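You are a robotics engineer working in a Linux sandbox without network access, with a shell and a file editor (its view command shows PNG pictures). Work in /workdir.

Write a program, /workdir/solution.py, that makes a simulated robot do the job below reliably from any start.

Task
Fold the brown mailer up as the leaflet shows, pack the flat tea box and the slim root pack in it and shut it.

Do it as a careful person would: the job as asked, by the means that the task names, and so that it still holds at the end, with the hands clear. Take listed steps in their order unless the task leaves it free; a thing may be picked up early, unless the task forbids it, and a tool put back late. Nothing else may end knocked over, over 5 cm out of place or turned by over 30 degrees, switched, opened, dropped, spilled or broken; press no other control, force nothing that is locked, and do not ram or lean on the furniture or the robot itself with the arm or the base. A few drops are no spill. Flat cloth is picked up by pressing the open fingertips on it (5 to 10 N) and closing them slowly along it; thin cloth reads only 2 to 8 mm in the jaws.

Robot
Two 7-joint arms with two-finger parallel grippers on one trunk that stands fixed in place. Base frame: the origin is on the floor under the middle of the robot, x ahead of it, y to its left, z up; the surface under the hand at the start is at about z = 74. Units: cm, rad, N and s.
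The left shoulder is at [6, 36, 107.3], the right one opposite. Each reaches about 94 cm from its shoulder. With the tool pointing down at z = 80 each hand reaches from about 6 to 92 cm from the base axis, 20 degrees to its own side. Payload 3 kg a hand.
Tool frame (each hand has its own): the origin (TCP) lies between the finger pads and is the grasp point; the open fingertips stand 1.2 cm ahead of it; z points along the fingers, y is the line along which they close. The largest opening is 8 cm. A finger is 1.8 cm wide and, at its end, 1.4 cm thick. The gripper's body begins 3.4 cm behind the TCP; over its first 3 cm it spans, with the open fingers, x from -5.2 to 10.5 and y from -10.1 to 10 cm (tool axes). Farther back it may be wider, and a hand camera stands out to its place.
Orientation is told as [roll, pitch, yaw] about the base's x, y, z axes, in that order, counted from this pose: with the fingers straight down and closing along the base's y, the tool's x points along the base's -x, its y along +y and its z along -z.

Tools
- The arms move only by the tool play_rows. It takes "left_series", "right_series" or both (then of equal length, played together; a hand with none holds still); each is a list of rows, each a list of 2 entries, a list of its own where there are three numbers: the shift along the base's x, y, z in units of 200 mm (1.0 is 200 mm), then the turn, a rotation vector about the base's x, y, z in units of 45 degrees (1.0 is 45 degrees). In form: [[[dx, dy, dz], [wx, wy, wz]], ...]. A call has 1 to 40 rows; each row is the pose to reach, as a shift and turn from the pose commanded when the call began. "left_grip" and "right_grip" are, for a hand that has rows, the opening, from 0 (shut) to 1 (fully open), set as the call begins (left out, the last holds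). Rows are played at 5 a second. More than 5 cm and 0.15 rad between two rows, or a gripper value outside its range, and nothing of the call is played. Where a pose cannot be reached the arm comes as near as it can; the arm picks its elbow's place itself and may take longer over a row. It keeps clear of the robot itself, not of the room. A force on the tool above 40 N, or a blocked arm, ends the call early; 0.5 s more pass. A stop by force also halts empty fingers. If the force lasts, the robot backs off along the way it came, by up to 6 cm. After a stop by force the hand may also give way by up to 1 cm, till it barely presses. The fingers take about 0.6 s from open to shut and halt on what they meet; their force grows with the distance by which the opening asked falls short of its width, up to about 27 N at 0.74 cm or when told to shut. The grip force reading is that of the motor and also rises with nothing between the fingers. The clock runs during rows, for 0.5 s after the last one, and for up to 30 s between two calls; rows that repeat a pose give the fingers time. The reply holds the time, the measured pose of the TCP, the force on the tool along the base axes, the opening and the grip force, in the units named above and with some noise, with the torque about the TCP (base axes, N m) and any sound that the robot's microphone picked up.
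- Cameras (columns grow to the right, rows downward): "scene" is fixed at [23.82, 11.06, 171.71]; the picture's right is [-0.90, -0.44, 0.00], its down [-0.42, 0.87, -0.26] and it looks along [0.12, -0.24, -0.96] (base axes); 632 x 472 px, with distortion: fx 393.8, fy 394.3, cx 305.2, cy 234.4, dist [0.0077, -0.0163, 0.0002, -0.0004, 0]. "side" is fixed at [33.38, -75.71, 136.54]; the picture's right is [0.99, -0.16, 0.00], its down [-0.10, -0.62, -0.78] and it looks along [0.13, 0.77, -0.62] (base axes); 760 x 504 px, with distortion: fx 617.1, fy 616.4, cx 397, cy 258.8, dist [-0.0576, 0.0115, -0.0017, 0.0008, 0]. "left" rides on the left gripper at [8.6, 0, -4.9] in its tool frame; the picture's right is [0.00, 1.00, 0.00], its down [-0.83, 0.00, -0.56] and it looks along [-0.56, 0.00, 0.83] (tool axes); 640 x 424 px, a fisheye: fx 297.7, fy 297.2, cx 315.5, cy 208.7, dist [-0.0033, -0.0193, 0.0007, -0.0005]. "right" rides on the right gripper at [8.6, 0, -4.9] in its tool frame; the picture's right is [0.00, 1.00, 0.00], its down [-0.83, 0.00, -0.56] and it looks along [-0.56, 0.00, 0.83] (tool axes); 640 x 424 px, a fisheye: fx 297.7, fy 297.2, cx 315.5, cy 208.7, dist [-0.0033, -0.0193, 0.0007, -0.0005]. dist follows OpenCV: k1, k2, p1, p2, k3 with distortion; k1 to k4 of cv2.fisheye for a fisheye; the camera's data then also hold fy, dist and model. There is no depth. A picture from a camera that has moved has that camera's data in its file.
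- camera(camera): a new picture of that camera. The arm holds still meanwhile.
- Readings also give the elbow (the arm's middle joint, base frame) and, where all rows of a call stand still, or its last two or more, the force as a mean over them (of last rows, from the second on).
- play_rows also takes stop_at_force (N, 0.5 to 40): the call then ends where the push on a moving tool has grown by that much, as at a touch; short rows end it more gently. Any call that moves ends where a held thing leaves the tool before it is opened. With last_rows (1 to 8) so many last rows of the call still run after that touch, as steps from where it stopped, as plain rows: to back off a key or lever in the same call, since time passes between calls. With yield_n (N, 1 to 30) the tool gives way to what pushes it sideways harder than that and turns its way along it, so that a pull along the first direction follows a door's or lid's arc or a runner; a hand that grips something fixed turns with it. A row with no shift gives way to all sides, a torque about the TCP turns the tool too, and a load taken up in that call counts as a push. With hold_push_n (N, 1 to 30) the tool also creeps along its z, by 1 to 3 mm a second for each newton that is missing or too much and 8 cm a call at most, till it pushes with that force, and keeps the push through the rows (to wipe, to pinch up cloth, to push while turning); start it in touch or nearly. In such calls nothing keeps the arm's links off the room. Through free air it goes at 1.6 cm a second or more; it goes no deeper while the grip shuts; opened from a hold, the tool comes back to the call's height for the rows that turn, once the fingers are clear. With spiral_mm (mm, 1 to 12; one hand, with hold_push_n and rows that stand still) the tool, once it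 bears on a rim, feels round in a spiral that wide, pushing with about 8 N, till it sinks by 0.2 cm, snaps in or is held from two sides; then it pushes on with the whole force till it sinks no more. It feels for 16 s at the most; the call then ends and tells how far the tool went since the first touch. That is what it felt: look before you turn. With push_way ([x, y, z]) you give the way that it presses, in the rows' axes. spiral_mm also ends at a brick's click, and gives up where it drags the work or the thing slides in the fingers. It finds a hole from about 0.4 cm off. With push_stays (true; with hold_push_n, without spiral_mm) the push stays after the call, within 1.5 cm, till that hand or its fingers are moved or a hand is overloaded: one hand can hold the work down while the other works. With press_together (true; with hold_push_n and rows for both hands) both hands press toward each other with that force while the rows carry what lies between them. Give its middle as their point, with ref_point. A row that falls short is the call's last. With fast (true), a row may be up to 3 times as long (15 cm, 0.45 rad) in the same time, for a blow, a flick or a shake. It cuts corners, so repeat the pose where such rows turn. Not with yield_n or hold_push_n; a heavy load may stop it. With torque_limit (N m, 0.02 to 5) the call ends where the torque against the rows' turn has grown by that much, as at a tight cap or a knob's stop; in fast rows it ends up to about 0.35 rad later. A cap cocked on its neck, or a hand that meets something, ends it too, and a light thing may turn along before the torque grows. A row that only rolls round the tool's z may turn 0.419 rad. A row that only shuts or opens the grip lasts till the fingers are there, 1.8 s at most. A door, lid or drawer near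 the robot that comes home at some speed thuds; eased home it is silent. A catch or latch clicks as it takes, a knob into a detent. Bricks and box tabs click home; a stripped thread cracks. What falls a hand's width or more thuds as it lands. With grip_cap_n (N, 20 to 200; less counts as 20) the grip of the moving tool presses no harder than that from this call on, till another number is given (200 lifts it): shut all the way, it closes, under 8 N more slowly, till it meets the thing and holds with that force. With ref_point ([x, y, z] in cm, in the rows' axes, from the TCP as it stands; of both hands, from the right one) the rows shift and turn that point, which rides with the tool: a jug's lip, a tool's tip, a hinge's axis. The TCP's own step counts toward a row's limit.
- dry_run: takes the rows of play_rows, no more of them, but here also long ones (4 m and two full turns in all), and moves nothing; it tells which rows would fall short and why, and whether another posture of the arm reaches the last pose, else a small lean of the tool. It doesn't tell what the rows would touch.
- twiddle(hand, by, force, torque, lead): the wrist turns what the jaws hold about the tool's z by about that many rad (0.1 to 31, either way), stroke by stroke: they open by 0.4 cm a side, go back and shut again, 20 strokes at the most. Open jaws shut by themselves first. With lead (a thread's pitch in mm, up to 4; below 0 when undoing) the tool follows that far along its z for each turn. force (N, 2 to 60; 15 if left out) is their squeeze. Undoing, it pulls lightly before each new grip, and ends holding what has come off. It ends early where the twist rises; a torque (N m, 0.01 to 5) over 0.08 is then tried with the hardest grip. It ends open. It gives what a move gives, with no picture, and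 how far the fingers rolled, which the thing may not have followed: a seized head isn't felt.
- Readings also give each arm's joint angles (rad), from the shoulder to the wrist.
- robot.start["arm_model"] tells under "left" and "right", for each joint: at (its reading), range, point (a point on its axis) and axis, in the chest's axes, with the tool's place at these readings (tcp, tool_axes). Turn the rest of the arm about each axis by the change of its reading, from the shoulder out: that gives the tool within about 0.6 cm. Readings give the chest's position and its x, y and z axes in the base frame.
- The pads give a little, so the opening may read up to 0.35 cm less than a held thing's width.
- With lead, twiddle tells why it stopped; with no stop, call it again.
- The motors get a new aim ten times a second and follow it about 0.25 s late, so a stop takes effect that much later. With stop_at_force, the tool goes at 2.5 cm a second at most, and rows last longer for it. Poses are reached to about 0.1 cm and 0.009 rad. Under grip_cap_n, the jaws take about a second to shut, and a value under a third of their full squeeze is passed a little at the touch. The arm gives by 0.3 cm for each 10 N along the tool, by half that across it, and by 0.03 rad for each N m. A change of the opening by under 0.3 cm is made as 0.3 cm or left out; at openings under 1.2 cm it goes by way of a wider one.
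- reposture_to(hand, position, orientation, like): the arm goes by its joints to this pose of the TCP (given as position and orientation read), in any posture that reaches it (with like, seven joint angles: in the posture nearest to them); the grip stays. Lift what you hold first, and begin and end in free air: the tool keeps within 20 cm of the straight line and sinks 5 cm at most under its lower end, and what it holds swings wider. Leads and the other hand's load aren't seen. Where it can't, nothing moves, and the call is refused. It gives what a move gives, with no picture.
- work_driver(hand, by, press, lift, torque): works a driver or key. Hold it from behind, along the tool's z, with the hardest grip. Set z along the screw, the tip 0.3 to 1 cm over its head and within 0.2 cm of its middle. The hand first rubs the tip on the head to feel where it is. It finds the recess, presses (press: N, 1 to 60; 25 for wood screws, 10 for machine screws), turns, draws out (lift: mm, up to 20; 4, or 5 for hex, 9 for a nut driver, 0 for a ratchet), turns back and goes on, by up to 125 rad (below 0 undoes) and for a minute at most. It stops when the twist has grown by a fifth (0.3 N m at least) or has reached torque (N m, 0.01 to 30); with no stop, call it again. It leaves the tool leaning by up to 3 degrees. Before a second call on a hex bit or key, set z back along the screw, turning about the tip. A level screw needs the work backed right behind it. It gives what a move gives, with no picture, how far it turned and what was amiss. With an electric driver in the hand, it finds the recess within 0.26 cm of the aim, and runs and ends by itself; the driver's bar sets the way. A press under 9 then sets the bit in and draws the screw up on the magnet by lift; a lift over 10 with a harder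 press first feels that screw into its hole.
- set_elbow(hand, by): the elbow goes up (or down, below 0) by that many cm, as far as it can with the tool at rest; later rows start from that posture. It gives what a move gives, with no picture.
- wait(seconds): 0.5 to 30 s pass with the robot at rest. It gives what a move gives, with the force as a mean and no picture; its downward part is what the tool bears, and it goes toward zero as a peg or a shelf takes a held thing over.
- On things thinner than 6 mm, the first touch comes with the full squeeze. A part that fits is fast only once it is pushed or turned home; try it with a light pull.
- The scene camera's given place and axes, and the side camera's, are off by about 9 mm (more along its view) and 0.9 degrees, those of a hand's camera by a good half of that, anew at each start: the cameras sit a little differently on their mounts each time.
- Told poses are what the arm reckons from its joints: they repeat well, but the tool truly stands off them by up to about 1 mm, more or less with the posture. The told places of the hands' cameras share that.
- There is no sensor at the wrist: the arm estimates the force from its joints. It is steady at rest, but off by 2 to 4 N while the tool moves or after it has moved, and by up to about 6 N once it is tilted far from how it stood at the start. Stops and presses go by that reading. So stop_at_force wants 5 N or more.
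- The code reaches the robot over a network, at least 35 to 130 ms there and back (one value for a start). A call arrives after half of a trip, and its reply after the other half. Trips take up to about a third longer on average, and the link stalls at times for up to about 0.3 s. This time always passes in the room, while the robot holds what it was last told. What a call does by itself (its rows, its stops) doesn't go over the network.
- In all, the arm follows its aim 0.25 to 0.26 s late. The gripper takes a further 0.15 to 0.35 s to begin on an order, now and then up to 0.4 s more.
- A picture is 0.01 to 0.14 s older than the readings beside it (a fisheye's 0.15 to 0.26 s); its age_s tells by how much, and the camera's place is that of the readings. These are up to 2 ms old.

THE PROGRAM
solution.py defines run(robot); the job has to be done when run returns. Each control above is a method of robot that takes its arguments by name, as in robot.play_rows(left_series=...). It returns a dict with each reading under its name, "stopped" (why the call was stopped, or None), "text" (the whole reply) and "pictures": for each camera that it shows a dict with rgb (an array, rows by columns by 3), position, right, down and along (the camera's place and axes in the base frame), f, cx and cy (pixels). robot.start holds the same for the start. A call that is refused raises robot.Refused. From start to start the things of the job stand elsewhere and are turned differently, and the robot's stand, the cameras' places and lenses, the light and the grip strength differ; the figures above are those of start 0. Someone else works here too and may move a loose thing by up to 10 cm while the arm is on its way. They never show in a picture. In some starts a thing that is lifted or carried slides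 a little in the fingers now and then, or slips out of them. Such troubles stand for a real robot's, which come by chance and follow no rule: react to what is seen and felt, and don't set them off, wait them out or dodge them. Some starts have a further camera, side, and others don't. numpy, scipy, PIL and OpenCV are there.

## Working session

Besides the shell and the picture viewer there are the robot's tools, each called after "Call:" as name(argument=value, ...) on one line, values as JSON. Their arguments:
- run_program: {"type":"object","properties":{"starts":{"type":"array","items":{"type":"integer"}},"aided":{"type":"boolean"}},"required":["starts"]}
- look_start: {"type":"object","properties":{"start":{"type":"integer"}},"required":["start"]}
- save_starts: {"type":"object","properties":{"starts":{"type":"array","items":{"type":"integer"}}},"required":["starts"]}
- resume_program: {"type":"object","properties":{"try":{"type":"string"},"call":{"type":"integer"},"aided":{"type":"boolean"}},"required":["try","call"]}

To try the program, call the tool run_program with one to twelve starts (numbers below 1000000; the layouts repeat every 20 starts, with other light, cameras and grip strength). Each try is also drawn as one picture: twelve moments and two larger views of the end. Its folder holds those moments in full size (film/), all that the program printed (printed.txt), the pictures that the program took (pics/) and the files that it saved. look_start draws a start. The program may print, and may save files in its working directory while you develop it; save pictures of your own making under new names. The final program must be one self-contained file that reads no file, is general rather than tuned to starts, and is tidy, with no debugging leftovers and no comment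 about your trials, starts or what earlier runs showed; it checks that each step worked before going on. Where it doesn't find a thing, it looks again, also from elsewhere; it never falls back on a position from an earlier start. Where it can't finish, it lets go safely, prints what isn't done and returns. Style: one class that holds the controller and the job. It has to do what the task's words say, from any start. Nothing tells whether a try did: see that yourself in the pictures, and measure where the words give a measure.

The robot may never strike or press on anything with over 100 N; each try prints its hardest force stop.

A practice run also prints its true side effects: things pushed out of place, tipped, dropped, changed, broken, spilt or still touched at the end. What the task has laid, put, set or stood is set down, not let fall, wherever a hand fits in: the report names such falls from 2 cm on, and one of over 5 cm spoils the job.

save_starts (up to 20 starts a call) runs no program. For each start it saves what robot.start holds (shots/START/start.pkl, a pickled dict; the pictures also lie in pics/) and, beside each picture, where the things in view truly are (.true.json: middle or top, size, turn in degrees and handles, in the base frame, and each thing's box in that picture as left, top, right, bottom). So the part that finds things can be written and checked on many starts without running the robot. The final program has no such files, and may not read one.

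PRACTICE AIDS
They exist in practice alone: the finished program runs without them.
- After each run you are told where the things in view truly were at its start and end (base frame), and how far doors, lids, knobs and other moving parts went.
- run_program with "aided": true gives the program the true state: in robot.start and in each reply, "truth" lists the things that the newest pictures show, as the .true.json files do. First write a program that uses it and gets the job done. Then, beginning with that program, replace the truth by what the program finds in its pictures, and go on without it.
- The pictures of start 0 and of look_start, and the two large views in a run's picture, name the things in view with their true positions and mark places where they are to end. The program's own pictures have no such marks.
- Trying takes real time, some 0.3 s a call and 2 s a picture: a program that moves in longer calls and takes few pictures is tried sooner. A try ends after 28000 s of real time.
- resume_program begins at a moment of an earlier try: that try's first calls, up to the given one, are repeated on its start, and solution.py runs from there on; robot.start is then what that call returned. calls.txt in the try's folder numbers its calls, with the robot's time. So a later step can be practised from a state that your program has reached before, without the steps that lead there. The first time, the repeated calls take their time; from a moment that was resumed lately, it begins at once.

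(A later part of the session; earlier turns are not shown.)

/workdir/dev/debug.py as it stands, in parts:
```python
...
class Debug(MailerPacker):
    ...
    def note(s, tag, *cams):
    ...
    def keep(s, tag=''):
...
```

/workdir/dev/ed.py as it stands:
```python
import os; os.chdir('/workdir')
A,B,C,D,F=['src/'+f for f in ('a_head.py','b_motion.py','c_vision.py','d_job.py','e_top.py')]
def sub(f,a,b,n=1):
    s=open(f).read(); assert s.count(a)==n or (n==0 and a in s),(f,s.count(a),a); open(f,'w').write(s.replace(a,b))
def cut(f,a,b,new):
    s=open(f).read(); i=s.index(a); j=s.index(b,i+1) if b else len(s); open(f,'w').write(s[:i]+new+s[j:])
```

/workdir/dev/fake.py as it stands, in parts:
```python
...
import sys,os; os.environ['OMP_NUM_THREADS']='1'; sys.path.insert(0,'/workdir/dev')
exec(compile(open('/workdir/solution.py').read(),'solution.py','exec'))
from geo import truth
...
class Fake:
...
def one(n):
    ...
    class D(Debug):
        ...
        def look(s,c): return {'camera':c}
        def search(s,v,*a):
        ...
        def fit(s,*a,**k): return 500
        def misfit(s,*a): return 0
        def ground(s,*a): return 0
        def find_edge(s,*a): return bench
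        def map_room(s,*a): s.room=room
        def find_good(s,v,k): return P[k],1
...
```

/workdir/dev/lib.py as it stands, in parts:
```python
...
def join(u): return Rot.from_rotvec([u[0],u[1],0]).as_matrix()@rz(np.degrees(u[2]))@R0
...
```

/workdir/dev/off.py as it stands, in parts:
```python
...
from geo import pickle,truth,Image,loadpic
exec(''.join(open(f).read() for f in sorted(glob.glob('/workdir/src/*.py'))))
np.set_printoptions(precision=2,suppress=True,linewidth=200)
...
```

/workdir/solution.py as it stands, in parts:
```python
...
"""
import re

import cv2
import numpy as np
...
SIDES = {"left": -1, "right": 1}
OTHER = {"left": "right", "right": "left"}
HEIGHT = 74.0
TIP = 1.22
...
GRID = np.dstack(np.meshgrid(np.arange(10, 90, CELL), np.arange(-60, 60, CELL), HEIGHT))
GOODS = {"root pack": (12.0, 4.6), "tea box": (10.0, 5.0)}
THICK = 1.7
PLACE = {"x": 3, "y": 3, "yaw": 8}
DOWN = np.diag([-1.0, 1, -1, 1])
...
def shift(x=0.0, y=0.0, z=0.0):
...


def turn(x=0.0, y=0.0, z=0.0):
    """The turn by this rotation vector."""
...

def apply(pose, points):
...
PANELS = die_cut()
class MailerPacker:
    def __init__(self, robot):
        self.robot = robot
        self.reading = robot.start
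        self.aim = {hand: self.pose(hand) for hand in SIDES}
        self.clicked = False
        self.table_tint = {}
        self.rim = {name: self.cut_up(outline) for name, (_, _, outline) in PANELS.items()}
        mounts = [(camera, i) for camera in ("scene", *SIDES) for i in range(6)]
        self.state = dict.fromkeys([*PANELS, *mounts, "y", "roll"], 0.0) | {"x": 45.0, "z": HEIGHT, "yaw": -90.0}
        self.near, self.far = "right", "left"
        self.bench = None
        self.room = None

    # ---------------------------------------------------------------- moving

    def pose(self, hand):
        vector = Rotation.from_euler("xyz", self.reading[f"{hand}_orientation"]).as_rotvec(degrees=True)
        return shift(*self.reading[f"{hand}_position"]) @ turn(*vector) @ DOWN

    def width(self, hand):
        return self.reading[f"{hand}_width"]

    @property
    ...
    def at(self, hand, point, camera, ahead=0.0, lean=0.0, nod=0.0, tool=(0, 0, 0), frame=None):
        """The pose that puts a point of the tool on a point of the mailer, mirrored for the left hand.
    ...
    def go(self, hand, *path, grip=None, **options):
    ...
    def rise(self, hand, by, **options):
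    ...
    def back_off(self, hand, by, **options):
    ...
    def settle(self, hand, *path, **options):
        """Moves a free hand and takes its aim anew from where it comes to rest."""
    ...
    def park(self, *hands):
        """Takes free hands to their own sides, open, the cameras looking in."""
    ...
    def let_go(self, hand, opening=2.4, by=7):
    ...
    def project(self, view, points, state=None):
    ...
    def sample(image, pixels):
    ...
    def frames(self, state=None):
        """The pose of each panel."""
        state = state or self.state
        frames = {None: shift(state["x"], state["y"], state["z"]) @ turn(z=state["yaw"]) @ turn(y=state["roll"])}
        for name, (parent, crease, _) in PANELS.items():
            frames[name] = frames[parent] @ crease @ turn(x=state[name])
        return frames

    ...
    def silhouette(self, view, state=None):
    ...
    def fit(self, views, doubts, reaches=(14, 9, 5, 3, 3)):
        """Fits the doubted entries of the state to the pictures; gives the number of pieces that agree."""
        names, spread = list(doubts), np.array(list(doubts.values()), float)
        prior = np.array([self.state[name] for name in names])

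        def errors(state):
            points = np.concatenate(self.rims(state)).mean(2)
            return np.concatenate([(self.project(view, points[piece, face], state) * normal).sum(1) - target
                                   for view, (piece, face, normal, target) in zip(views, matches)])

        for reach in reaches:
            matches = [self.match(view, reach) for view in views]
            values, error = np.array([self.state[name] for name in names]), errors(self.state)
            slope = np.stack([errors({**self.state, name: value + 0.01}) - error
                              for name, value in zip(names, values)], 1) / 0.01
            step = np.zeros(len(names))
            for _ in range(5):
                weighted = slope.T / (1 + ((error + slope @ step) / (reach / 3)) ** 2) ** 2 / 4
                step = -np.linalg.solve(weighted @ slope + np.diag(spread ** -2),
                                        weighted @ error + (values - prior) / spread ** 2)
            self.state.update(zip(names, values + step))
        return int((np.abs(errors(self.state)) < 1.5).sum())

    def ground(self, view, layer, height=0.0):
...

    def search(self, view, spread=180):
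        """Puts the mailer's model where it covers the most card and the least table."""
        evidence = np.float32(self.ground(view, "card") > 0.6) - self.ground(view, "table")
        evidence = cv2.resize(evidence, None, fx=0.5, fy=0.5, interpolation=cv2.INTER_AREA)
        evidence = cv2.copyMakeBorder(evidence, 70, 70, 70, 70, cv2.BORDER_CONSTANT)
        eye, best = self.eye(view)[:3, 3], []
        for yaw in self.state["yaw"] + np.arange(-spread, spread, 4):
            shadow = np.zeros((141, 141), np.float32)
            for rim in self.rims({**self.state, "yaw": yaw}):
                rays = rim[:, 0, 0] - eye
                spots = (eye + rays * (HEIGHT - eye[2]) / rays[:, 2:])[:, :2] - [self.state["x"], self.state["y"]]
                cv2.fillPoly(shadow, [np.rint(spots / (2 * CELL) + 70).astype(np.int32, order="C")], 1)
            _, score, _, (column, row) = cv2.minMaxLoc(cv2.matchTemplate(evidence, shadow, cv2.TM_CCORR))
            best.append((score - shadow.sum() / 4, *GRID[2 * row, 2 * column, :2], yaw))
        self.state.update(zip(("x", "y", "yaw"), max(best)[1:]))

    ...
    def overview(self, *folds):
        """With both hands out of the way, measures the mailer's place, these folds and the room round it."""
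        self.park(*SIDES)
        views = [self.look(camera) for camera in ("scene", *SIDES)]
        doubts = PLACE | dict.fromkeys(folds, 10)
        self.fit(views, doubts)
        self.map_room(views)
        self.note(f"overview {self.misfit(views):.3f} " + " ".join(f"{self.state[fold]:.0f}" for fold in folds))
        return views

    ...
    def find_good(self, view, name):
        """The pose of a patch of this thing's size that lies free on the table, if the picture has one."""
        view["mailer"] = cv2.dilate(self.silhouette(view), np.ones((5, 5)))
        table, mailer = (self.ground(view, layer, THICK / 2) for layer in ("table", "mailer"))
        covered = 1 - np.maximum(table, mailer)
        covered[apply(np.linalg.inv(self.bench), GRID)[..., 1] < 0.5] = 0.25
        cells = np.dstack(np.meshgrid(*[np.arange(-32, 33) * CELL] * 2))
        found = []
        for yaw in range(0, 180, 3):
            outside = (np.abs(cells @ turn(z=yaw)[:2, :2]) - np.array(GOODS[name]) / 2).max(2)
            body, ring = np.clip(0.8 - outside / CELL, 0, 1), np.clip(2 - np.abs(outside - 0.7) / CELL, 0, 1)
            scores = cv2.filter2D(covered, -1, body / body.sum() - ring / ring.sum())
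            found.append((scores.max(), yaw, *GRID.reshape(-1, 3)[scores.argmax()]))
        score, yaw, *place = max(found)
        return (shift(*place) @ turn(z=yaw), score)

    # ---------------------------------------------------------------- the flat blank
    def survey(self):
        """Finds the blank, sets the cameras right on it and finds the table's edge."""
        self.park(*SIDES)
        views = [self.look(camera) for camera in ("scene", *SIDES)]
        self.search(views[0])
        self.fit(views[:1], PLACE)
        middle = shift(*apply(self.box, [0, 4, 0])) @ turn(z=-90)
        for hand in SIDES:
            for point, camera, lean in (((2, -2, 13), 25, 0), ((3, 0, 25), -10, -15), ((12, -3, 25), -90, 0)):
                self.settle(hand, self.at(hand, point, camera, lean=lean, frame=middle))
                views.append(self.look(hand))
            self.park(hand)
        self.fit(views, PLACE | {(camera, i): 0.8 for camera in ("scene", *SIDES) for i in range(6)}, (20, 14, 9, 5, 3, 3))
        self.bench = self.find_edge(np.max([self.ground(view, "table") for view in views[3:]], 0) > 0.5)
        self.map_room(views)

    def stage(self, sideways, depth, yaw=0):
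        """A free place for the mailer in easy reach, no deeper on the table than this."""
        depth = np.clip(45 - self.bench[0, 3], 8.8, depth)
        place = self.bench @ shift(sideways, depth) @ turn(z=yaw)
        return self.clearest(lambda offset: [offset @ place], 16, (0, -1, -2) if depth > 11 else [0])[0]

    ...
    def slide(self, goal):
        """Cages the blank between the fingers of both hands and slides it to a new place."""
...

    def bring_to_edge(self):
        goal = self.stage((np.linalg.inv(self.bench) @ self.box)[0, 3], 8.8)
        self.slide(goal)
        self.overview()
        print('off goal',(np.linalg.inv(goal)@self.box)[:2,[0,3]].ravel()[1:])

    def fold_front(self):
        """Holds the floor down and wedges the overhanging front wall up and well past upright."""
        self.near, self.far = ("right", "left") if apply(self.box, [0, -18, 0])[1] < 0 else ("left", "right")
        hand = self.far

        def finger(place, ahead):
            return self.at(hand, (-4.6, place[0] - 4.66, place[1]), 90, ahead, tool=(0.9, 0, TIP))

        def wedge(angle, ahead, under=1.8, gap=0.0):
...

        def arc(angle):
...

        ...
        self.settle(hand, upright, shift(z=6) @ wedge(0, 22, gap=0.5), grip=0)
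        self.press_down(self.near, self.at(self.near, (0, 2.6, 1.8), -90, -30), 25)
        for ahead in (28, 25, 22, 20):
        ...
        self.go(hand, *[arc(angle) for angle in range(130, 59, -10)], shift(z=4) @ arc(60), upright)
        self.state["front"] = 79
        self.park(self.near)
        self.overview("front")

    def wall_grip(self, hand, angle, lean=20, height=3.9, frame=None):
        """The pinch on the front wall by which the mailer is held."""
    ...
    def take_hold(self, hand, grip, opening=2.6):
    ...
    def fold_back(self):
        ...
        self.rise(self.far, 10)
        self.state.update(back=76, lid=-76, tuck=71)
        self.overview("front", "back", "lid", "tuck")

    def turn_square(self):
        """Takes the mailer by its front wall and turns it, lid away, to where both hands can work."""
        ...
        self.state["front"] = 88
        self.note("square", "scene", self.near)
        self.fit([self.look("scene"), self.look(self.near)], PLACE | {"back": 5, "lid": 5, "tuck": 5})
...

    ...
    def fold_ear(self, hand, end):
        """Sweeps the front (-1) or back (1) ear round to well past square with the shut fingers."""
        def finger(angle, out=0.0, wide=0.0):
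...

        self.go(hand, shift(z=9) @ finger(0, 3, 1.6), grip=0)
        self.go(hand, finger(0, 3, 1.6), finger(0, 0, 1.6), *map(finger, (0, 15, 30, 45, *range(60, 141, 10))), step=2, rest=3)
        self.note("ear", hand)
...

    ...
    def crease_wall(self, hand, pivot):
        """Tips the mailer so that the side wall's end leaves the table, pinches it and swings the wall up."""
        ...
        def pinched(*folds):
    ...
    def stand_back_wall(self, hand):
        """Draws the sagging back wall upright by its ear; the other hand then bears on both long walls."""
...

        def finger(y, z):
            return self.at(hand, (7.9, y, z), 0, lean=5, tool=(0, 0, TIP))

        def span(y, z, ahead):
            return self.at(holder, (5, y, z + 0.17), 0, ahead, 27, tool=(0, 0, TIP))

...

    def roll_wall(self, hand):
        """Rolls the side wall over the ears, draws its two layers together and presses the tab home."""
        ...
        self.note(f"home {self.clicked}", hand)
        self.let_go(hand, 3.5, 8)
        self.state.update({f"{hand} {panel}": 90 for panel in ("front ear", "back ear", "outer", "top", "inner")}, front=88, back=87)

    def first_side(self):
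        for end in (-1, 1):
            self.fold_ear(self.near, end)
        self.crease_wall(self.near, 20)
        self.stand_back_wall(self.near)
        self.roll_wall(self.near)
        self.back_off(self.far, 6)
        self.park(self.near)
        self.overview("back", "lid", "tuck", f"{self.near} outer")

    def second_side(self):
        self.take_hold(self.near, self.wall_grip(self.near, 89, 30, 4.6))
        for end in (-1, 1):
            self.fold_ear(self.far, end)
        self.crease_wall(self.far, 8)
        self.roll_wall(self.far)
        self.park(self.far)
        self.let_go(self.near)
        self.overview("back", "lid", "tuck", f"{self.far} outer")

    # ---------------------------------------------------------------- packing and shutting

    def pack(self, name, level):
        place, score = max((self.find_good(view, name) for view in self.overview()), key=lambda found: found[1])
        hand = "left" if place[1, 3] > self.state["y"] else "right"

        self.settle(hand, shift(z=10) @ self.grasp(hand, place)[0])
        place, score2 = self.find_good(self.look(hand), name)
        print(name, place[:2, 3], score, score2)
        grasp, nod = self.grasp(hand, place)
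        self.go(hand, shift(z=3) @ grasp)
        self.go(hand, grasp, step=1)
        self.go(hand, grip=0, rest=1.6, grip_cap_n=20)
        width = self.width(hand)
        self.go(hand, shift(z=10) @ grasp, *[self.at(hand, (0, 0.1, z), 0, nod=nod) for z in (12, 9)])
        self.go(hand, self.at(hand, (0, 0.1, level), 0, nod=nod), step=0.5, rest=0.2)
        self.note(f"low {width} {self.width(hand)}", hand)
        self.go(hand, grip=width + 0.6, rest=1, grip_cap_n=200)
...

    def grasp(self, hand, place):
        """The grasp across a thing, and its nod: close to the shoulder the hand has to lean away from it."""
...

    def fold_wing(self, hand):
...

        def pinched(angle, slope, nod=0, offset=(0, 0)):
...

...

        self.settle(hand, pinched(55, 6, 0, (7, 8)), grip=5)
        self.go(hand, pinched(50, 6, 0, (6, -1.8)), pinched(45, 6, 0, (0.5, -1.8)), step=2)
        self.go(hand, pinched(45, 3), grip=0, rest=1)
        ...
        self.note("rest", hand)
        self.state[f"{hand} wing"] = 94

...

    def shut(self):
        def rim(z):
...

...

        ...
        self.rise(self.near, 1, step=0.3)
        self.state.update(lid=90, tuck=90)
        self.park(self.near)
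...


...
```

```bash
cd /workdir && cp -r src src_ctx5 && cat > /tmp/e1.py <<'E'
exec(open('/workdir/dev/ed.py').read())
sub(A,'import re\n','import re\nfrom functools import partial\n')
sub(A,'GOODS = {"root pack": (12.0, 4.6), "tea box": (10.0, 5.0)}','GOODS = {"tea box": (10.0, 5.0), "root pack": (12.0, 4.6)}')
sub(A,'"y", "roll"]','"y"]')
sub(A,'''        self.state = dict.fromkeys([*PANELS, *mounts, "y"], 0.0) | {"x": 45.0, "z": HEIGHT, "yaw": -90.0}''',
'''        self.state = dict.fromkeys([*PANELS, *mounts], 0.0) | {"x": 45.0, "y": 0.0, "yaw": -90.0}''')
sub(C,'shift(state["x"], state["y"], state["z"]) @ turn(z=state["yaw"]) @ turn(y=state["roll"])}','shift(state["x"], state["y"], HEIGHT) @ turn(z=state["yaw"])}')
cut(C,'    def misfit','    def map_room','''    def cover(self, views):
        """How much card and how much bare table the pictures show under the mailer's model."""
        return np.sum([[(self.silhouette(view) * (view[layer] > 0.6)).sum() for layer in ("card", "table")]
                       for view in views], 0)

    def in_sight(self, views):
        card, table = self.cover(views)
        return card > 500 + 12 * table

    def measure(self, views, folds):
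        """Measures the mailer's place and shape, whether or not it has been moved or has got these folds."""
        doubts = PLACE | dict.fromkeys(["front", "back", "lid", "tuck", *folds], 10)
        before, fits = self.state, []
        for lost_in in (None, *views):
            for guess in (before | folds, before.copy()):
                self.state = guess
                if lost_in:
                    self.search(lost_in)
                self.fit(views, doubts)
                fits.append((self.cover(views) @ [1, -1], self.state))
            self.state = max(fits, key=lambda fit: fit[0])[1]
            if self.in_sight(views):
                self.note(f"measured {len(fits)} {np.divide(*self.cover(views)[::-1]):.3f} " + " ".join(f"{self.state[fold]:.0f}" for fold in list(doubts)[3:]))
                return
        self.state = before
        raise RuntimeError("the mailer is not to be seen")

    def look_around(self):
        """Pictures of the table, each from somewhere else."""
        self.park(*SIDES)
        yield from map(self.look, ("scene", *SIDES))
        for hand, sign in SIDES.items():
            for y, yaw in ((56, 80), (24, 80), (30, -30)):
                self.settle(hand, shift(50, -y * sign, HEIGHT + 30) @ turn(z=yaw * sign) @ DOWN, step=4)
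                view = self.look(hand)
                self.park(hand)
                yield view

    def overview(self, folds=None):
        """With both hands out of the way, measures the mailer and the room round it."""
        self.park(*SIDES)
        views = [self.look(camera) for camera in ("scene", *SIDES)]
        self.measure(views, folds or {})
        self.map_room(views)

''')
sub(C,'def search(self, view, spread=180)','def search(self, view)')
sub(C,'np.arange(-spread, spread, 4)','np.arange(-180, 180, 4)')
sub(C,'''Fits the doubted entries of the state to the pictures; gives the number of pieces that agree.''','Fits the doubted entries of the state to the pictures.')
sub(C,'''        return int((np.abs(errors(self.state)) < 1.5).sum())\n''','')
sub(C,'''        return (shift(*place) @ turn(z=yaw), score)
''','''        self.note(f"{name} {score:.2f} {np.array(place[:2])} {yaw}")
        return shift(*place[:2], HEIGHT + THICK) @ turn(z=yaw) if score > 0.86 else None

    def patch(self, view, pose, size):
        """The picture as it lies on a rectangle in this pose's xy plane, at ten pixels to the cm."""
        cells = np.dstack(np.meshgrid(*[np.arange(-5 * side, 5 * side) / 10 for side in size], 0))
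        return cv2.GaussianBlur(self.sample(np.asarray(view["rgb"]), self.project(view, apply(pose, cells))), (0, 0), 1.5)

    def track(self, view, face, pose):
        """How far from this pose a known face lies, if it lies near it."""
        patch = self.patch(view, pose, np.array(face.shape[1::-1]) / 10 + 6)
        _, score, _, spot = cv2.minMaxLoc(cv2.matchTemplate(patch, face, cv2.TM_CCOEFF_NORMED))
        self.note(f"track {score:.2f} {np.array(spot) / 10 - 3}")
        return np.array(spot) / 10 - 3 if score > 0.5 else None
''')
sub(C,'"""The pose of a patch of this thing\'s size that lies free on the table, if the picture has one."""','"""The pose of this thing\'s top, if the picture has a patch of its size that lies free on the table."""')

cut(D,'        self.park(*SIDES)\n        views = [self.look','        middle = shift','''        for view in self.look_around():
            self.search(view)
            self.fit([view], PLACE)
            if self.in_sight([view]):
                break
        else:
            raise RuntimeError("the mailer is not to be seen")
        views = [self.look(camera) for camera in ("scene", *SIDES)]
''')
sub(D,'np.clip(45 - self.bench[0, 3], 8.8, depth)','np.clip(45 - self.bench[0, 3], 8.5, depth)')
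cut(D,'    def bring_to_edge','    def fold_front','''    def bring_to_edge(self):
        """Slides the blank till the rim of its front wall stands out over the table's edge."""
        for _ in range(4):
            place = np.linalg.inv(self.bench) @ self.box
            if np.abs(apply(place, [[-5, 0, 0], [5, 0, 0]])[:, 1] - 8.5).max() < 0.85:
                return
            self.slide(self.stage(place[0, 3], 8.5))
            self.overview()
        raise RuntimeError("the blank does not come to the table's edge")

''')
sub(D,'''        self.near, self.far = ("right", "left") if''','''        self.bring_to_edge()
        self.near, self.far = ("right", "left") if''')
sub(D,'(0, 2.6, 1.8), -90, -30), 25)','(0, 0.9, 1.8), -90, -30), 22)')
sub(D,'''        self.state["front"] = 79
        self.park(self.near)
        self.overview("front")
''','''        self.park(self.near)
''')
sub(D,'''        self.state.update(back=76, lid=-76, tuck=71)
        self.overview("front", "back", "lid", "tuck")
''','')
cut(D,'        self.note("square"','\n    # ------','''        self.measure([self.look("scene"), self.look(self.near)], {})
''')
sub(D,'*range(60, 141, 10))), step=2, rest=3)','*range(60, 151, 10))), step=2, rest=3)')
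cut(D,'        def finger(y, z):\n            return self.at(hand, (7.9','    def roll_wall','''        def finger(*place):
            return self.at(hand, place, 0, lean=5, tool=(0, 0, TIP))

        def span(y, z, ahead):
            return self.at(holder, (5, y, z), 0, ahead, 33, tool=(0.9, 0, TIP))

        self.go(hand, finger(13, 2, 14), finger(7.8, 4.2, 12), finger(7.8, 4.2, 6.3), grip=0)
        self.go(hand, finger(7.8, 4.2, 5.6), finger(7.4, 2.8, 5.5), finger(7.4, 1.7, 5.4), step=0.3)
        self.note("drag", hand, "scene")
        self.go(holder, self.wall_grip(holder, 83))
        self.let_go(holder, 2, 4)
        self.settle(holder, span(-0.5, 6.55, 3), grip=8)
        self.go(holder, span(-0.5, 5.95, 3), span(0.3, 5.95, 3), span(0.3, 5.25, 1.2), step=0.2)
        self.go(hand, finger(7.4, 2.2, 7), finger(7.4, 2.6, 12))
        self.note("span", hand, "scene")

''')
sub(D,'span(y, z, ahead):\n            return self.at(holder, (5, y, z)','span(y, z, ahead):\n            return self.at(holder, (5.8, y, z)')
cut(D,'        self.let_go(hand, 3.5, 8)','    def grasp','''        self.let_go(hand, 3.5, 8)

    def lock_side(self, hand):
        """Folds a side's ears in and its wall over them, while the other hand holds the mailer."""
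        holder, first = OTHER[hand], hand == self.near
        if first:
            self.turn_square()
        else:
            self.take_hold(holder, self.wall_grip(holder, 89, 35, 4.7), 2.2)
        if self.state[f"{hand} outer"] < 25:
            for end in (-1, 1):
                self.fold_ear(hand, end)
            self.crease_wall(hand, 20 if first else 8)
        if first:
            self.stand_back_wall(hand)
        self.roll_wall(hand)
        self.let_go(holder, 8 if first else 2.2)
        self.park(hand)
        if not self.clicked:
            raise RuntimeError("the tab did not click home")

    # ---------------------------------------------------------------- packing and shutting

    def locate(self, name):
        for view in self.look_around():
            if (place := self.find_good(view, name)) is not None:
                return place
        raise RuntimeError(f"the {name} is not to be seen")

    def pick_up(self, name):
        """Grips a thing across its middle; gives the hand and its nod."""
        place = self.locate(name)
        hand = "left" if place[1, 3] > self.state["y"] else "right"
        self.settle(hand, shift(z=10) @ self.grasp(hand, place)[0])
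        view = self.look(hand)
        if (place := self.find_good(view, name)) is None:
            raise RuntimeError(f"the {name} has been moved")
        grasp, nod = self.grasp(hand, place)
        self.settle(hand, shift(z=2) @ grasp)
        offset = self.track(self.look(hand), self.patch(view, place, np.subtract(GOODS[name], 1)), place)
        if offset is None or np.abs(offset).max() > 0.8:
            raise RuntimeError(f"the {name} has been moved")
        self.go(hand, grasp, step=0.5)
        self.go(hand, grip=0, rest=1.6, grip_cap_n=20)
        if not self.holds(hand, name):
            raise RuntimeError(f"the {name} is not between the fingers")
        return hand, nod

    def holds(self, hand, name):
        return abs(self.width(hand) - GOODS[name][1]) < 0.6

    def pack(self, name, level):
        """Lays a thing into the mailer, on this many others."""
        hand, nod = self.pick_up(name)
        grasp = self.aim[hand]
        top = turn(y=nod) @ shift(z=2.05 - THICK)
        face = self.patch(self.look(hand), self.pose(hand) @ top, np.subtract(GOODS[name], 1))
        goal = self.at(hand, (0, 0.1, 3.9 + 0.25 * level), 0, nod=nod)
        self.go(hand, shift(z=8) @ grasp, shift(z=6) @ goal, rest=0.4)
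        offset = self.track(self.look(hand), face, self.pose(hand) @ top)
        if offset is None or not self.holds(hand, name):
            self.go(hand, shift(z=8) @ grasp, shift(z=3) @ grasp)
            self.go(hand, grasp, step=0.5, stop_at_force=8)
            raise RuntimeError(f"the {name} has slipped")
        goal = goal @ top @ shift(-offset[0]) @ np.linalg.inv(top)
        self.go(hand, shift(z=5) @ goal, goal, step=0.5, rest=0.2)
        self.note(f"low {self.width(hand)}", hand)
        self.go(hand, grip=self.width(hand) + 0.6, rest=1, grip_cap_n=200)
        self.rise(hand, 8, step=1, rest=0.4)
        lying = goal @ top
        lying[2, 3] = HEIGHT + 0.3 + THICK * (level + 1)
        if self.track(self.look(hand), face, lying) is None:
            raise RuntimeError(f"the {name} does not lie in the mailer")

''')
cut(D,'        self.settle(hand, pinched(55','        self.go(hand, pinched(50, 6','''        self.take_hold(OTHER[hand], self.wall_grip(OTHER[hand], 89, 35, 4.7), 2.2)
        self.settle(hand, pinched(55, 6, 0, (7, 8)), grip=5)
''')
cut(D,'        self.state[f"{hand} wing"] = 94','    def shut','''        self.let_go(OTHER[hand], 2.2)
        self.park(hand)

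''')
cut(D,'        self.state.update(lid=90, tuck=90)',None,'''        self.park(self.near)
''')
open(F,'w').write('''
    # ---------------------------------------------------------------- the job

    def steps(self):
        """The job in the leaflet's order: each step's name, action, the folds it leaves and their tolerance."""
        yield "find the mailer", self.survey, {}, 0
        yield "stand the front wall up", self.fold_front, {"front": 80}, 15
        yield "fold the back wall and the tuck flap", self.fold_back, {"back": 75, "lid": -72, "tuck": 70}, 20
        for side in (self.near, self.far):
            folds = {f"{side} {panel}": 90 for panel in ("front ear", "back ear", "outer", "top", "inner")}
            yield f"lock the {side} wall", partial(self.lock_side, side), folds | {"front": 88, "back": 88}, 25
        for level, name in enumerate(GOODS):
            yield f"pack the {name}", partial(self.pack, name, level), {}, 0
        for side in SIDES:
            yield f"fold the {side} wing", partial(self.fold_wing, side), {f"{side} wing": 94}, 12
        yield "shut the lid", self.shut, {"lid": 90, "tuck": 90}, 10

    def attempt(self, name, action):
        try:
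            action()
        except (RuntimeError, self.robot.Refused) as trouble:
            print(f"{name}: {trouble}")
            self.note("trouble", "scene")
            return False
        return True

    def withdraw(self, hand):
        """Lets go of whatever the hand holds and backs away from it."""
        self.aim[hand] = self.pose(hand)
        if self.aim[hand][2, 3] < HEIGHT + 25:
            self.go(hand, grip=self.width(hand) + 1.5, rest=0.8, grip_cap_n=200)
            self.back_off(hand, 8, step=1)

    def see_through(self, name, action, folds, tolerance):
        """Does a step, again if need be, till the pictures show its folds."""
        for _ in range(4):
            done = self.attempt(name, action)
            if not done:
                for hand in SIDES:
                    self.attempt("let go", partial(self.withdraw, hand))
            if self.bench is None or not self.attempt(name, partial(self.overview, folds)):
                return False
            if done and all(abs(self.state[fold] - angle) < tolerance for fold, angle in folds.items()):
                return True
        return False

    def run(self):
        steps = self.steps()
        for step in steps:
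            if not self.see_through(*step):
                print("Not done:", ", ".join(name for name, *_ in (step, *steps)))
                return
        print("The mailer is folded, packed and shut.")


def run(robot):
    MailerPacker(robot).run()
''')
E
python3 /tmp/e1.py && cat > mk.py <<'E'
#!/usr/bin/env python3
"""mk.py [trial.py [RUN tag N]] : no args = final program"""
import sys,glob,re
s=''.join(open(f).read() for f in sorted(glob.glob('/workdir/src/*.py')))
a=sys.argv[1:]
if a:
    s+=open('/workdir/dev/debug.py').read()+open(a[0]).read()
    s+='\nKEPT=%r\nN0=%s\n'%((open(glob.glob(f'/workdir/runs/{a[1]}*/**/keep_{a[2]}.pkl',recursive=True)[0],'rb').read(),a[3]) if len(a)>1 else (None,0))
else: s=re.sub(r'(?m)^ *self\.note\(.*\n','',s)
open('/workdir/solution.py','w').write(s); compile(s,'s','exec')
E
cat > dev/t2.py <<'E'
def trial(d):
    for i,st in enumerate(d.steps()):
        if i<getattr(d,'done',0): continue
        if not d.see_through(*st): print('FAILED',st[0]); return
        d.done=i+1; d.keep(str(i))
    print('ALL DONE')
E
sed -n 70,140p dev/post.py; cat dev/fake.py | head -80
```

```text
    return np.array(out)
def track(E,h,angles):
    a=ARM[h]; L=len(E); K=len(angles) if angles else 1; N=max(map(len,E)); q=np.tile(a.q0,(L*K,1)); O={k:[] for k in 'q e B x R'.split()}; fam=None
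    for i in range(N):
        ev=[e[min(i,len(e)-1)] for e in E]; p=np.repeat([e[1][h][0] for e in ev],K,0); R=np.repeat([e[1][h][1] for e in ev],K,0); it=3 if i else 30
        for l,e in enumerate(ev):
            if h in e[2] and i<len(E[l]):
                if angles and fam is None: m=np.diag([1,SIDES[h],1]); fam=family(m@e[1][h][0],m@e[1][h][1]@m,[-15,-10,-5,0,5,10,15,20]+angles); fam[8:]=fam[8:]*[1,-1,1,1,1,1,1]+[-np.pi,0,np.pi,0,0,0,0]; h=='right' and 'v' in sys.argv and print(fam)
                q[l*K:l*K+K]=(fam[8:] if e[2][h][0]<-1 else fam[:8]) if angles else e[2][h]; it=12
        q,er,(x,X,P,A)=ik(a,q,p,R,it); A[:,4]*=a.flip
        for k,v in zip(O,(q.copy(),er,bodies(a,x,X,P,A),x,X)): O[k].append(np.float32(v))
    return {k:np.array(v).reshape(N,L,K,*v[0].shape[1:]) for k,v in O.items()}
def boxd(pts,x,R):
    d=np.abs(((pts-x[...,None,:])@R)[...,None,:]-np.float32(HB.mean(2)))-np.float32(HB[...,1]-HB[...,0])/2
    return (np.linalg.norm(np.maximum(d,0),axis=-1)+np.minimum(d.max(-1),0)).min(-1)
def rec(n):
    out=sys.stdout; sys.stdout=open(os.devnull,'w'); r=fake.one(n); sys.stdout=out; return r
def metrics(z):
    l,T,leaf,n=z; M={}
    for h in SIDES:
        t={k:v for k,v in T[h].items()}; a=ARM[h]; m=np.minimum(t['q']-a.lo,a.hi-t['q']); H=np.float32(lib.HULL)@t['R'].swapaxes(-1,-2)+t['x'][...,None,:]
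        M[h[0]+' lim']=np.where(t['e']>.3,-t['e'],m.min(-1)),m.argmin(-1)+1
        pts=np.concatenate([t['B'],H],-2); r=np.r_[RAD,[0]*H.shape[-2]]
        d=H[...,2]-74; M[h[0]+' hull']=d.min(-1),d.argmin(-1)
        d=t['B'][...,2]-RAD-74; M[h[0]+' low']=d.min(-1),d.argmin(-1)
        d=np.linalg.norm(np.maximum(np.abs(apply(leaf,pts))-[20,.3,14.5],0),axis=-1)-r; M[h[0]+' leaf']=d.min(-1),d.argmin(-1)
    A,B=T['left'],T['right']; I=slice(12,None)
    D=(np.linalg.norm(A['B'][...,I,None,:]-B['B'][...,None,I,:],axis=-1)-RAD[I,None]-RAD[I]).min((-1,-2))
    G=np.stack([D,(boxd(A['B'][...,I,:],B['x'],B['R'])-RAD[I]).min(-1),(boxd(B['B'][...,I,:],A['x'],A['R'])-RAD[I]).min(-1)]); M['gap']=G.min(0),G.argmin(0)
    if D.shape[1]==1:
        near=np.linalg.norm(A['x']-B['x'],axis=-1)<26; g=np.full(D.shape,9.)
        g[near]=np.minimum(*[boxd(np.float32(HP)@u['R'][near].swapaxes(-1,-2)+u['x'][near][:,None],v['x'][near],v['R'][near]).min(-1) for u,v in ((A,B),(B,A))]); M['hands']=g,np.int8(g*0)
    return M
LIM={'lim':.1,'hull':1.5,'low':3,'leaf':3,'gap':1.5,'hands':.5}
if __name__=='__main__':
    from multiprocessing import Pool
    N=[int(a) for a in sys.argv[1:] if a.isdigit()] or (list(range(20,60)) if 'rand' in sys.argv else list(range(20))); angles=[45,55,60,65,70,75,80,85] if 'scan' in sys.argv else None
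    pool=Pool(2); res=pool.map(rec,N); E=[r[0] for r in res]; print('time',res[0][1][-1]['t'],'calls',res[0][1][-1]['n'])
    T=dict(zip(SIDES,pool.starmap(track,[(E,h,angles) for h in SIDES])))
    MM=pool.map(metrics,[(l,{h:{k:v[:len(E[l]),l] for k,v in T[h].items()} for h in SIDES},res[l][3],N[l]) for l in range(len(N))])
    pickle.dump((N,E,{h:T[h]['q'] for h in SIDES},[r[2] for r in res]),open('/tmp/post.pkl','wb')); W={}
    for l,M in enumerate(MM):
        labs=np.array([e[0].split(':')[0] if angles else e[0] for e in E[l]]); mv={h[0]:np.array([h in e[3] for e in E[l]]) for h in SIDES}
        for lab in dict.fromkeys(labs):
            for k,(v,i) in M.items():
                sel=(labs==lab)&(mv[k[0]] if k[1]==' ' else True)
                if sel.any(): j=v[sel].argmin(0); W.setdefault((str(lab),k),[]).append((v[sel].min(0),i[sel][j,range(len(j))],N[l]))
    for (lab,k),L in W.items():
        V=np.array([x[0] for x in L]); lim=LIM[k.split()[-1]]
        if V.min()>=lim: continue
        if angles: print(f'{lab[:22]:22s}{k:8s}',' '.join(f'{max(v,-9.9):5.2f}/{L[j][1][c]:<2d}' if v<lim else '   .    ' for c,(v,j) in enumerate(zip(V.min(0),V.argmin(0)))))
        else: print(lab,k,f'x{(V<lim).sum()}',' '.join(f'{L[j][2]}:{V[j,0]:.2f}/{L[j][1][0]}' for j in V[:,0].argsort()[:3] if V[j,0]<lim))
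"""kinematic check of solution.py (debug build) without physics: fake.py [-v] layouts..."""
import sys,os; os.environ['OMP_NUM_THREADS']='1'; sys.path.insert(0,'/workdir/dev')
exec(compile(open('/workdir/solution.py').read(),'solution.py','exec'))
from geo import truth
from edges import EDGES
import kin, lib
os.chdir('/tmp'); cv2.setNumThreads(1)
def seg(a,b,r,k): return [(*p,r) for p in np.linspace(a,b,k)]
HB=lib.BOXES[:6]
HP=np.concatenate([np.stack(np.meshgrid(*[np.linspace(a,b,int((b-a)/2.5)+2) for a,b in B]),-1).reshape(-1,3) for B in HB])
def body(arm,q):
    x,R,P,A=arm.fk(q); d=A[4]*np.sign(A[4]@(P[4]-P[3])); sg=A[5]*arm.sg; z=R[:,2]; w=x-z*((x-P[4])@z)
    S=seg(P[1],P[2],6.5,5)+seg(P[3]-6*A[3],P[3]+6*A[3],6.5,3)+seg(P[4]-38.4*d,P[4]-23*d,5.6,4)+seg(P[4]-20*d+4*sg,P[4]-5*d+9.5*sg,3.6,6)+seg(P[4]-1*sg,P[4]+8.8*sg,4.7,4)+seg(P[4],w,4.5,3)+seg(w-4*z,w+7*z,4.6,5)
    return np.array(S),x,R
NAMES=['upper']*5+['elbow']*3+['fore']*4+['strut']*6+['j6']*4+['l6']*3+['l7']*5
def hd(pts,x,R):
    d=np.abs(((pts-x)@R)[:,None]-HB.mean(2))-(HB[...,1]-HB[...,0])/2
    return (np.linalg.norm(np.maximum(d,0),axis=2)+np.minimum(d.max(2),0)).min(1)
def clear(a,b):
    D=np.linalg.norm(a[0][:,None,:3]-b[0][:,:3],axis=2)-a[0][:,3:]-b[0][:,3]; i,j=np.unravel_index(D.argmin(),D.shape)
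    o=[(D.min(),NAMES[i]+'/'+NAMES[j])]
    for u,v,f in ((a,b,'%s/hand'),(b,a,'hand/%s')):
        e=hd(u[0][:,:3],*v[1:])-u[0][:,3]; o.append((e.min(),f%NAMES[e.argmin()]))
        if np.linalg.norm(u[1]-v[1])<26: o.append((hd(HP@u[2].T+u[1],*v[1:]).min(),'hands'))
    return min(o)
def trunk(b):
    H=HP@b[2].T+b[1]; return min((np.hypot(*b[0][:,:2].T)-b[0][:,3]).min(),np.hypot(*H[:,:2].T).min())-6.7
class Fake:
    Refused=KeyError
    def __init__(s,n):
        s.start=pickle.load(open(f'/workdir/shots/{n}/start.pkl','rb')); s.s=dict(s.start); s.s['text']='t: click'; s.bad={}
        s.arm={h:kin.Arm(h) for h in SIDES}; s.q={h:np.array(s.s[h+'_joint angles']) for h in SIDES}
        for h,a in s.arm.items(): a.sg=np.sign(a.ax[5][1])*SIDES[h]
        s.b={h:body(s.arm[h],s.q[h]) for h in SIDES}
    def flag(s,kind,v,info=''):
        f=sys._getframe(1); st=[]
        while f:
            if f.f_code.co_filename=='solution.py' and f.f_code.co_name not in ('f','move','go','settle','rise','back_off','both','bend','let_go','take_hold','press_down'): st.append(f'{f.f_code.co_name}:{f.f_lineno}')
            f=f.f_back
        k=(st[0],kind)
        if k not in s.bad or v<s.bad[k][0]: s.bad[k]=(v,info)
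    def rows(s,h,series):
        S=np.array(series); R=(Rotation.from_rotvec(S[:,1]*np.pi/4)*Rotation.from_euler('xyz',s.s[h+'_orientation']))
        return s.s[h+'_position']+S[:,0]*20,R
    def play_rows(s,**a):
        s.s=dict(s.s); s.s['stopped']='x' if 'stop_at_force' in a else None
        P={h:s.rows(h,a[h+'_series']) for h in SIDES if h+'_series' in a}; n=len(next(iter(P.values()))[0]); assert n<=40
        for i in range(n):
            if i and all(a[h+'_series'][i]==a[h+'_series'][i-1] for h in P): continue
            for h,(p,R) in P.items():
                q,e=s.arm[h].ik(s.q[h],p[i],R[i].as_matrix()@lib.R0,gain=0,it=3)
                if e>.1: q,e=s.arm[h].ik(q,p[i],R[i].as_matrix()@lib.R0,gain=0,it=40)
                jump=np.abs(q-s.q[h]).max(); s.q[h]=q; s.b[h]=body(s.arm[h],q); m=s.arm[h].margin(q)
                if e>.3: s.flag(h[0]+' SHORT',-e,f'j{m.argmin()+1}')
                elif m.min()<.04: s.flag(h[0]+' limit',m.min(),f'j{m.argmin()+1}')
                if jump>.6: s.flag(h[0]+' jump',-jump)
                if trunk(s.b[h])<0: s.flag(h[0]+' trunk',trunk(s.b[h]))
                B=s.b[h]; H=lib.HULL@B[2].T+B[1]; low=min((B[0][:,2]-B[0][:,3]).min(),H[:,2].min())-74
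                if low<2.2: s.flag(h[0]+' low',low)
                pts=np.r_[B[0],np.c_[H,H[:,0]*0]]; L=apply(s.leaf,pts[:,:3]); dl=(np.linalg.norm(np.maximum(np.abs(L)-[20,.3,14.5],0),axis=1)-pts[:,3]).min()
                if dl<3: s.flag(h[0]+' leaflet',dl)
            c=clear(s.b['left'],s.b['right'])
            if c[0]<(.5 if c[1]=='hands' else 1.5): s.flag('gap',*c)
        for h,(p,R) in P.items():
            s.s[h+'_position']=list(p[-1]+[0,0,.9*('stop_at_force' in a)]); s.s[h+'_orientation']=list(R[-1].as_euler('xyz')); s.s[h+'_joint angles']=s.q[h]
            if h+'_grip' in a: s.s[h+'_width']=4.7 if a.get('grip_cap_n')==20 else max(.29,a[h+'_grip']*8)
        s.s['t']=round(s.s['t']+.5+n*.2,1); return s.s
    def reposture_to(s,hand,position,orientation,like=None):
        s.q[hand],e=s.arm[hand].ik(np.array(like,float),np.array(position),Rotation.from_euler('xyz',orientation).as_matrix()@lib.R0,gain=0,it=30); s.b[hand]=body(s.arm[hand],s.q[hand])
        s.s={**s.s,hand+'_position':position,hand+'_orientation':orientation,hand+'_joint angles':s.q[hand]}; return s.s
    def camera(s,camera): return {'pictures':{camera:s.start['pictures'][camera]}}
    def dry_run(s,right_series):
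        q=s.q['right']; p,R=s.rows('right',right_series)
        for i in range(len(p)): q,e=s.arm['right'].ik(q,p[i],R[i].as_matrix()@lib.R0,gain=0,it=30)
        return {'right hand would fall short':e>.3 or trunk(body(s.arm['right'],q))<0}
    def wait(s,seconds): return s.s
def one(n):
    T=truth(n); m=T['brown mailer']; ex,ey=EDGES[tuple(m['centre'][:2])]; bench=shift(ex,0,74)@turn(z=ey-90); F=Fake(n)
    lf=T.get('leaflet') or {'centre':[ex+52,m['centre'][1],87.3],'yaw':ey-90}
    F.leaf=np.linalg.inv(shift(*lf['centre'])@turn(z=lf['yaw'])@turn(x=-28))Traceback (most recent call last):
  File "/tmp/e1.py", line 4, in <module>
    sub(A,'"y", "roll"]','"y"]')
    ~~~^^^^^^^^^^^^^^^^^^^^^^^^^
  File "<string>", line 4, in sub
AssertionError: ('src/a_head.py', 0, '"y", "roll"]')
```

```bash
cd /workdir && cp src_ctx5/*.py src/ && sed -i "s/^sub(A,'\"y\", \"roll\"\]'/sub(B,'\"y\", \"roll\"]'/; s/^sub(A,'''        self.state/sub(B,'''        self.state/" /tmp/e1.py && python3 /tmp/e1.py && cat > mk.py <<'E'
#!/usr/bin/env python3
"""mk.py [trial.py [RUN tag N]] : no args = final program"""
import sys,glob,re
s=''.join(open(f).read() for f in sorted(glob.glob('/workdir/src/*.py')))
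a=sys.argv[1:]
if a:
    s+=open('/workdir/dev/debug.py').read()+open(a[0]).read()
    s+='\nKEPT=%r\nN0=%s\n'%((open(glob.glob(f'/workdir/runs/{a[1]}*/**/keep_{a[2]}.pkl',recursive=True)[0],'rb').read(),a[3]) if len(a)>1 else (None,0))
else: s=re.sub(r'(?m)^ *self\.note\(.*\n','',s)
open('/workdir/solution.py','w').write(s); compile(s,'s','exec')
E
sed -n 80,120p dev/fake.py; cat dev/k4.py
```

```text
    F.leaf=np.linalg.inv(shift(*lf['centre'])@turn(z=lf['yaw'])@turn(x=-28))
    P={k:shift(*T[t]['centre'])@turn(z=T[t]['yaw']) for k,t in (('root pack','slim root pack'),('tea box','flat tea box'))}
    room=np.min([(np.abs(apply(np.linalg.inv(P[k]),GRID)[...,:2])-np.array(GOODS[k])/2).max(2) for k in P]+[37-apply(np.linalg.inv(bench),GRID)[...,1]],0).astype(np.float32)
    class D(Debug):
        quiet=True
        def look(s,c): return {'camera':c}
        def search(s,v,*a):
            if s.bench is None: s.state.update(x=m['centre'][0],y=m['centre'][1],yaw=m['yaw'])
        def fit(s,*a,**k): return 500
        def misfit(s,*a): return 0
        def ground(s,*a): return 0
        def find_edge(s,*a): return bench
        def map_room(s,*a): s.room=room
        def find_good(s,v,k): return P[k],1
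        def keep(s,t): s.marks=getattr(s,'marks',[])+[(round(s.state['x']),round(s.state['y']))]
    for k,v in OVER.items(): setattr(D,k,v)
    d=D(F); trial(d); return F.bad,d.robot.log,d.marks,F.leaf
OVER={}
if __name__=='__main__':
    from multiprocessing import Pool
    N=[int(a) for a in sys.argv[1:] if a.isdigit()] or list(range(20))
    out=sys.stdout; sys.stdout=open(os.devnull,'w'); res=Pool(2).map(one,N); sys.stdout=out
    pickle.dump(dict(zip(N,res)),open('/tmp/fake.pkl','wb'))
    for k in sorted({k for r in res for k in r[0]},key=lambda k:int(k[0].split(':')[1])):
        L=sorted((r[0][k],n) for n,r in zip(N,res) if k in r[0])
        print(*k,f'x{len(L)}',' '.join(f'{n}:{v:.1f}{i}' for (v,i),n in L[:3]))
exec(open('/workdir/dev/off.py').read())
import model
p=MailerPacker(Stub(0)); I=np.eye(4)
def ck(tag,a,ign=(),**H): model.check(tag,a,{k:(v[0][:3,3],v[0][:3,:3],v[1]) for k,v in H.items()},ignore=ign,lim=.3)
if __name__=='__main__':
  hold=p.wall_grip('left',88,frame=I)
  for angle in (0,20,40,60,75,90,110,140):
    radius = np.interp(angle, [0, 45, 90, 140], [3.2, 2.7, 2.8, 3.3])
    x, y = radius * unit(-angle) + (0.15 + 1.4 * abs(unit(angle)[0])) * unit(90 - angle)
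    T=p.at('right',(7.48+x,y+5.06,np.interp(angle,[0,45],[2,2.7])),0,np.interp(angle,[0,30,60,100],[10,22,20,3]),np.interp(angle,[35,60,90,120],[28,22,12,5]),tool=(-.9,0,TIP),frame=I)
    ck(angle,dict(f=88,b=92,l=-70,t=70,feR=85,beR=angle),('RbeR','LFW'),R=(T,0),L=(hold,.3))
```

```bash
cd /workdir && python3 - <<'E'
exec(open('/workdir/dev/ed.py').read())
f='dev/fake.py'
sub(f,"        def misfit(s,*a): return 0\n","        def in_sight(s,*a): return True\n        def measure(s,v,folds): s.state.update(folds)\n        def patch(s,*a): return 0\n        def track(s,*a): return np.zeros(2)\n")
sub(f,"return P[k],1","return P[k]")
E
./mk.py dev/t2.py && time python3 dev/post.py
```

```text
time 687.7 calls 251
park@see_through:926 r lim x1 9:0.10/2
park@see_through:926 hands x20 7:-0.80/0 3:-0.80/0 6:-0.80/0
fold_front:570 l hull x12 1:0.60/18 2:0.60/18 8:0.60/18
fold_front:571 l hull x12 1:0.99/18 2:0.99/18 8:0.99/18
fold_front:573 gap x20 9:-0.08/0 3:0.50/1 6:0.50/1
fold_front:573 hands x20 17:-0.37/0 6:-0.37/0 15:-0.37/0
fold_front:575 gap x20 9:0.49/0 13:0.95/1 12:0.95/2
fold_front:575 hands x20 17:-0.23/0 7:-0.23/0 10:-0.23/0
fold_back:618 l lim x15 19:-0.00/2 5:0.04/2 10:0.04/2
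fold_back:618 r lim x13 19:0.02/2 5:0.03/2 2:0.04/2
fold_back:625 gap x20 3:0.56/2 7:0.56/2 6:0.56/2
fold_back:628 gap x20 1:1.36/1 5:1.36/1 8:1.36/1
fold_ear:655 l lim x1 3:0.07/4
fold_ear:655 r lim x1 4:0.08/4
fold_ear:656 l lim x1 3:0.08/4
fold_ear:656 r lim x1 4:0.09/4
crease_wall:685 l hull x8 3:0.79/10 7:0.79/10 6:0.79/10
crease_wall:685 r hull x12 19:0.79/11 0:0.79/11 5:0.79/11
crease_wall:687 l hull x8 3:0.79/10 7:0.79/10 6:0.79/10
crease_wall:687 r hull x12 0:0.79/11 1:0.79/11 2:0.79/11
crease_wall:688 l hull x8 3:1.35/10 7:1.35/10 6:1.35/10
crease_wall:688 r hull x12 0:1.35/11 1:1.35/11 2:1.35/11
roll_wall:722 r lim x1 9:0.08/2
pick_up:766 l lim x2 6:0.04/4 18:0.10/4
pick_up:771 l lim x1 6:0.05/4
pack:791 l lim x1 6:0.04/4
fold_front:570 r hull x8 3:0.60/16 10:0.60/16 7:0.97/16
fold_front:571 r hull x8 3:0.99/16 10:0.99/16 7:1.37/16
real	0m11.766s
user	0m19.605s
sys	0m0.567s
```

```bash
cd /workdir && for v in "2.5, 1.2, 1.8), -90, -30" "2.5, 1.2, 1.8), -90, -35" "2.0, 1.6, 1.8), -90, -33"; do sed -i -E "s/self.at\(self.near, \([0-9.]+, [0-9.]+, 1.8\), -90, -[0-9]+/self.at(self.near, ($v/" src/d_job.py; ./mk.py dev/t2.py; echo $v; python3 dev/post.py 3 7 9 17 | grep -E "^(park|fold_front)"; done; sed -n 1,30p dev/lib.py | grep -n -A8 BOXES
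```

```text
2.5, 1.2, 1.8), -90, -30
park@see_through:926 r lim x1 9:0.10/2
fold_front:564 hands x4 7:-1.47/0 3:-1.47/0 9:-1.47/0
fold_front:569 hands x4 9:-0.55/0 7:-0.55/0 17:-0.55/0
fold_front:570 r hull x4 3:0.60/16 7:0.97/16 9:0.97/16
fold_front:570 hands x4 7:-0.94/0 9:-0.94/0 17:-0.94/0
fold_front:571 r hull x4 3:0.99/16 7:1.37/16 9:1.37/16
fold_front:571 hands x4 3:-1.50/0 17:-1.50/0 9:-1.50/0
fold_front:573 gap x4 7:-0.02/1 3:-0.02/1 9:-0.02/1
fold_front:573 hands x4 3:-1.03/0 9:-1.03/0 17:-1.03/0
fold_front:575 gap x4 7:0.67/1 17:0.67/1 3:0.67/1
fold_front:575 hands x4 3:-1.04/0 9:-1.04/0 7:-1.04/0
2.5, 1.2, 1.8), -90, -35
park@see_through:926 r lim x1 9:0.10/2
fold_front:564 l hull x4 3:1.30/18 7:1.30/18 9:1.30/18
fold_front:564 hands x4 9:-1.19/0 7:-1.19/0 3:-1.19/0
fold_front:569 hands x4 3:0.07/0 9:0.10/0 7:0.10/0
fold_front:570 r hull x4 3:0.60/16 7:0.97/16 9:0.97/16
fold_front:570 hands x4 7:0.04/0 9:0.04/0 17:0.04/0
fold_front:571 r hull x4 3:0.99/16 7:1.37/16 9:1.37/16
fold_front:571 hands x4 3:-1.50/0 17:-1.50/0 7:-1.50/0
fold_front:573 gap x4 17:1.05/1 3:1.05/1 9:1.05/1
fold_front:573 hands x4 3:-1.21/0 7:-1.21/0 9:-1.21/0
fold_front:575 hands x4 9:-1.21/0 3:-1.21/0 7:-1.21/0
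2.0, 1.6, 1.8), -90, -33
park@see_through:926 r lim x1 9:0.10/2
fold_front:564 hands x4 17:-1.00/0 7:-1.00/0 9:-1.00/0
fold_front:569 hands x4 7:0.07/0 9:0.07/0 17:0.07/0
fold_front:570 r hull x4 3:0.60/16 7:0.97/16 9:0.97/16
fold_front:570 hands x4 7:-0.10/0 9:-0.10/0 17:-0.10/0
fold_front:571 r hull x4 3:0.99/16 7:1.37/16 9:1.37/16
fold_front:571 hands x4 3:-1.00/0 17:-1.00/0 7:-1.00/0
fold_front:573 gap x4 17:1.06/1 9:1.06/1 7:1.06/1
fold_front:573 hands x4 3:-1.00/0 7:-1.00/0 9:-1.00/0
fold_front:575 hands x4 7:-1.00/0 3:-1.00/0 9:-1.00/0
17:BOXES=np.array([((-1,1),(-1.5,1.5),(-3.4,1.22)),((-1.9,1.9),(-9,9),(-4.3,-3.4)),((-2.1,2.1),(-10.1,10.1),(-12,-4.2)),((-5.2,-2),(-1.8,1.8),(-9.2,-4.5)),((7.6,11),(-1.8,1.8),(-8.5,-4.9)),((3,8),(-.7,.7),(-10,-7.3)),((-4.2,4.2),(-4.2,4.2),(-29,-11))],float)
18:PTS=np.concatenate([np.stack(np.meshgrid(*[np.linspace(a,b,int((b-a)/1.5)+2) for a,b in B]),-1).reshape(-1,3) for B in BOXES])
19-def gap(a,b):
20:    q=(PTS@a[1].T+a[0]-b[0])@b[1]; d=np.abs(q[:,None]-BOXES.mean(2))-(BOXES[...,1]-BOXES[...,0])/2
21-    return (np.linalg.norm(np.maximum(d,0),axis=2)+np.minimum(d.max(2),0)).min()
22-class Dev:
23-    floor=0.0
24-    def __init__(s,robot):
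25-        s.r=robot; s.s=robot.start; s.cmd={}; s.T={}
26-        for h in ('left','right'): s.sync(h)
27-        s.upd()
28-    def upd(s):
```

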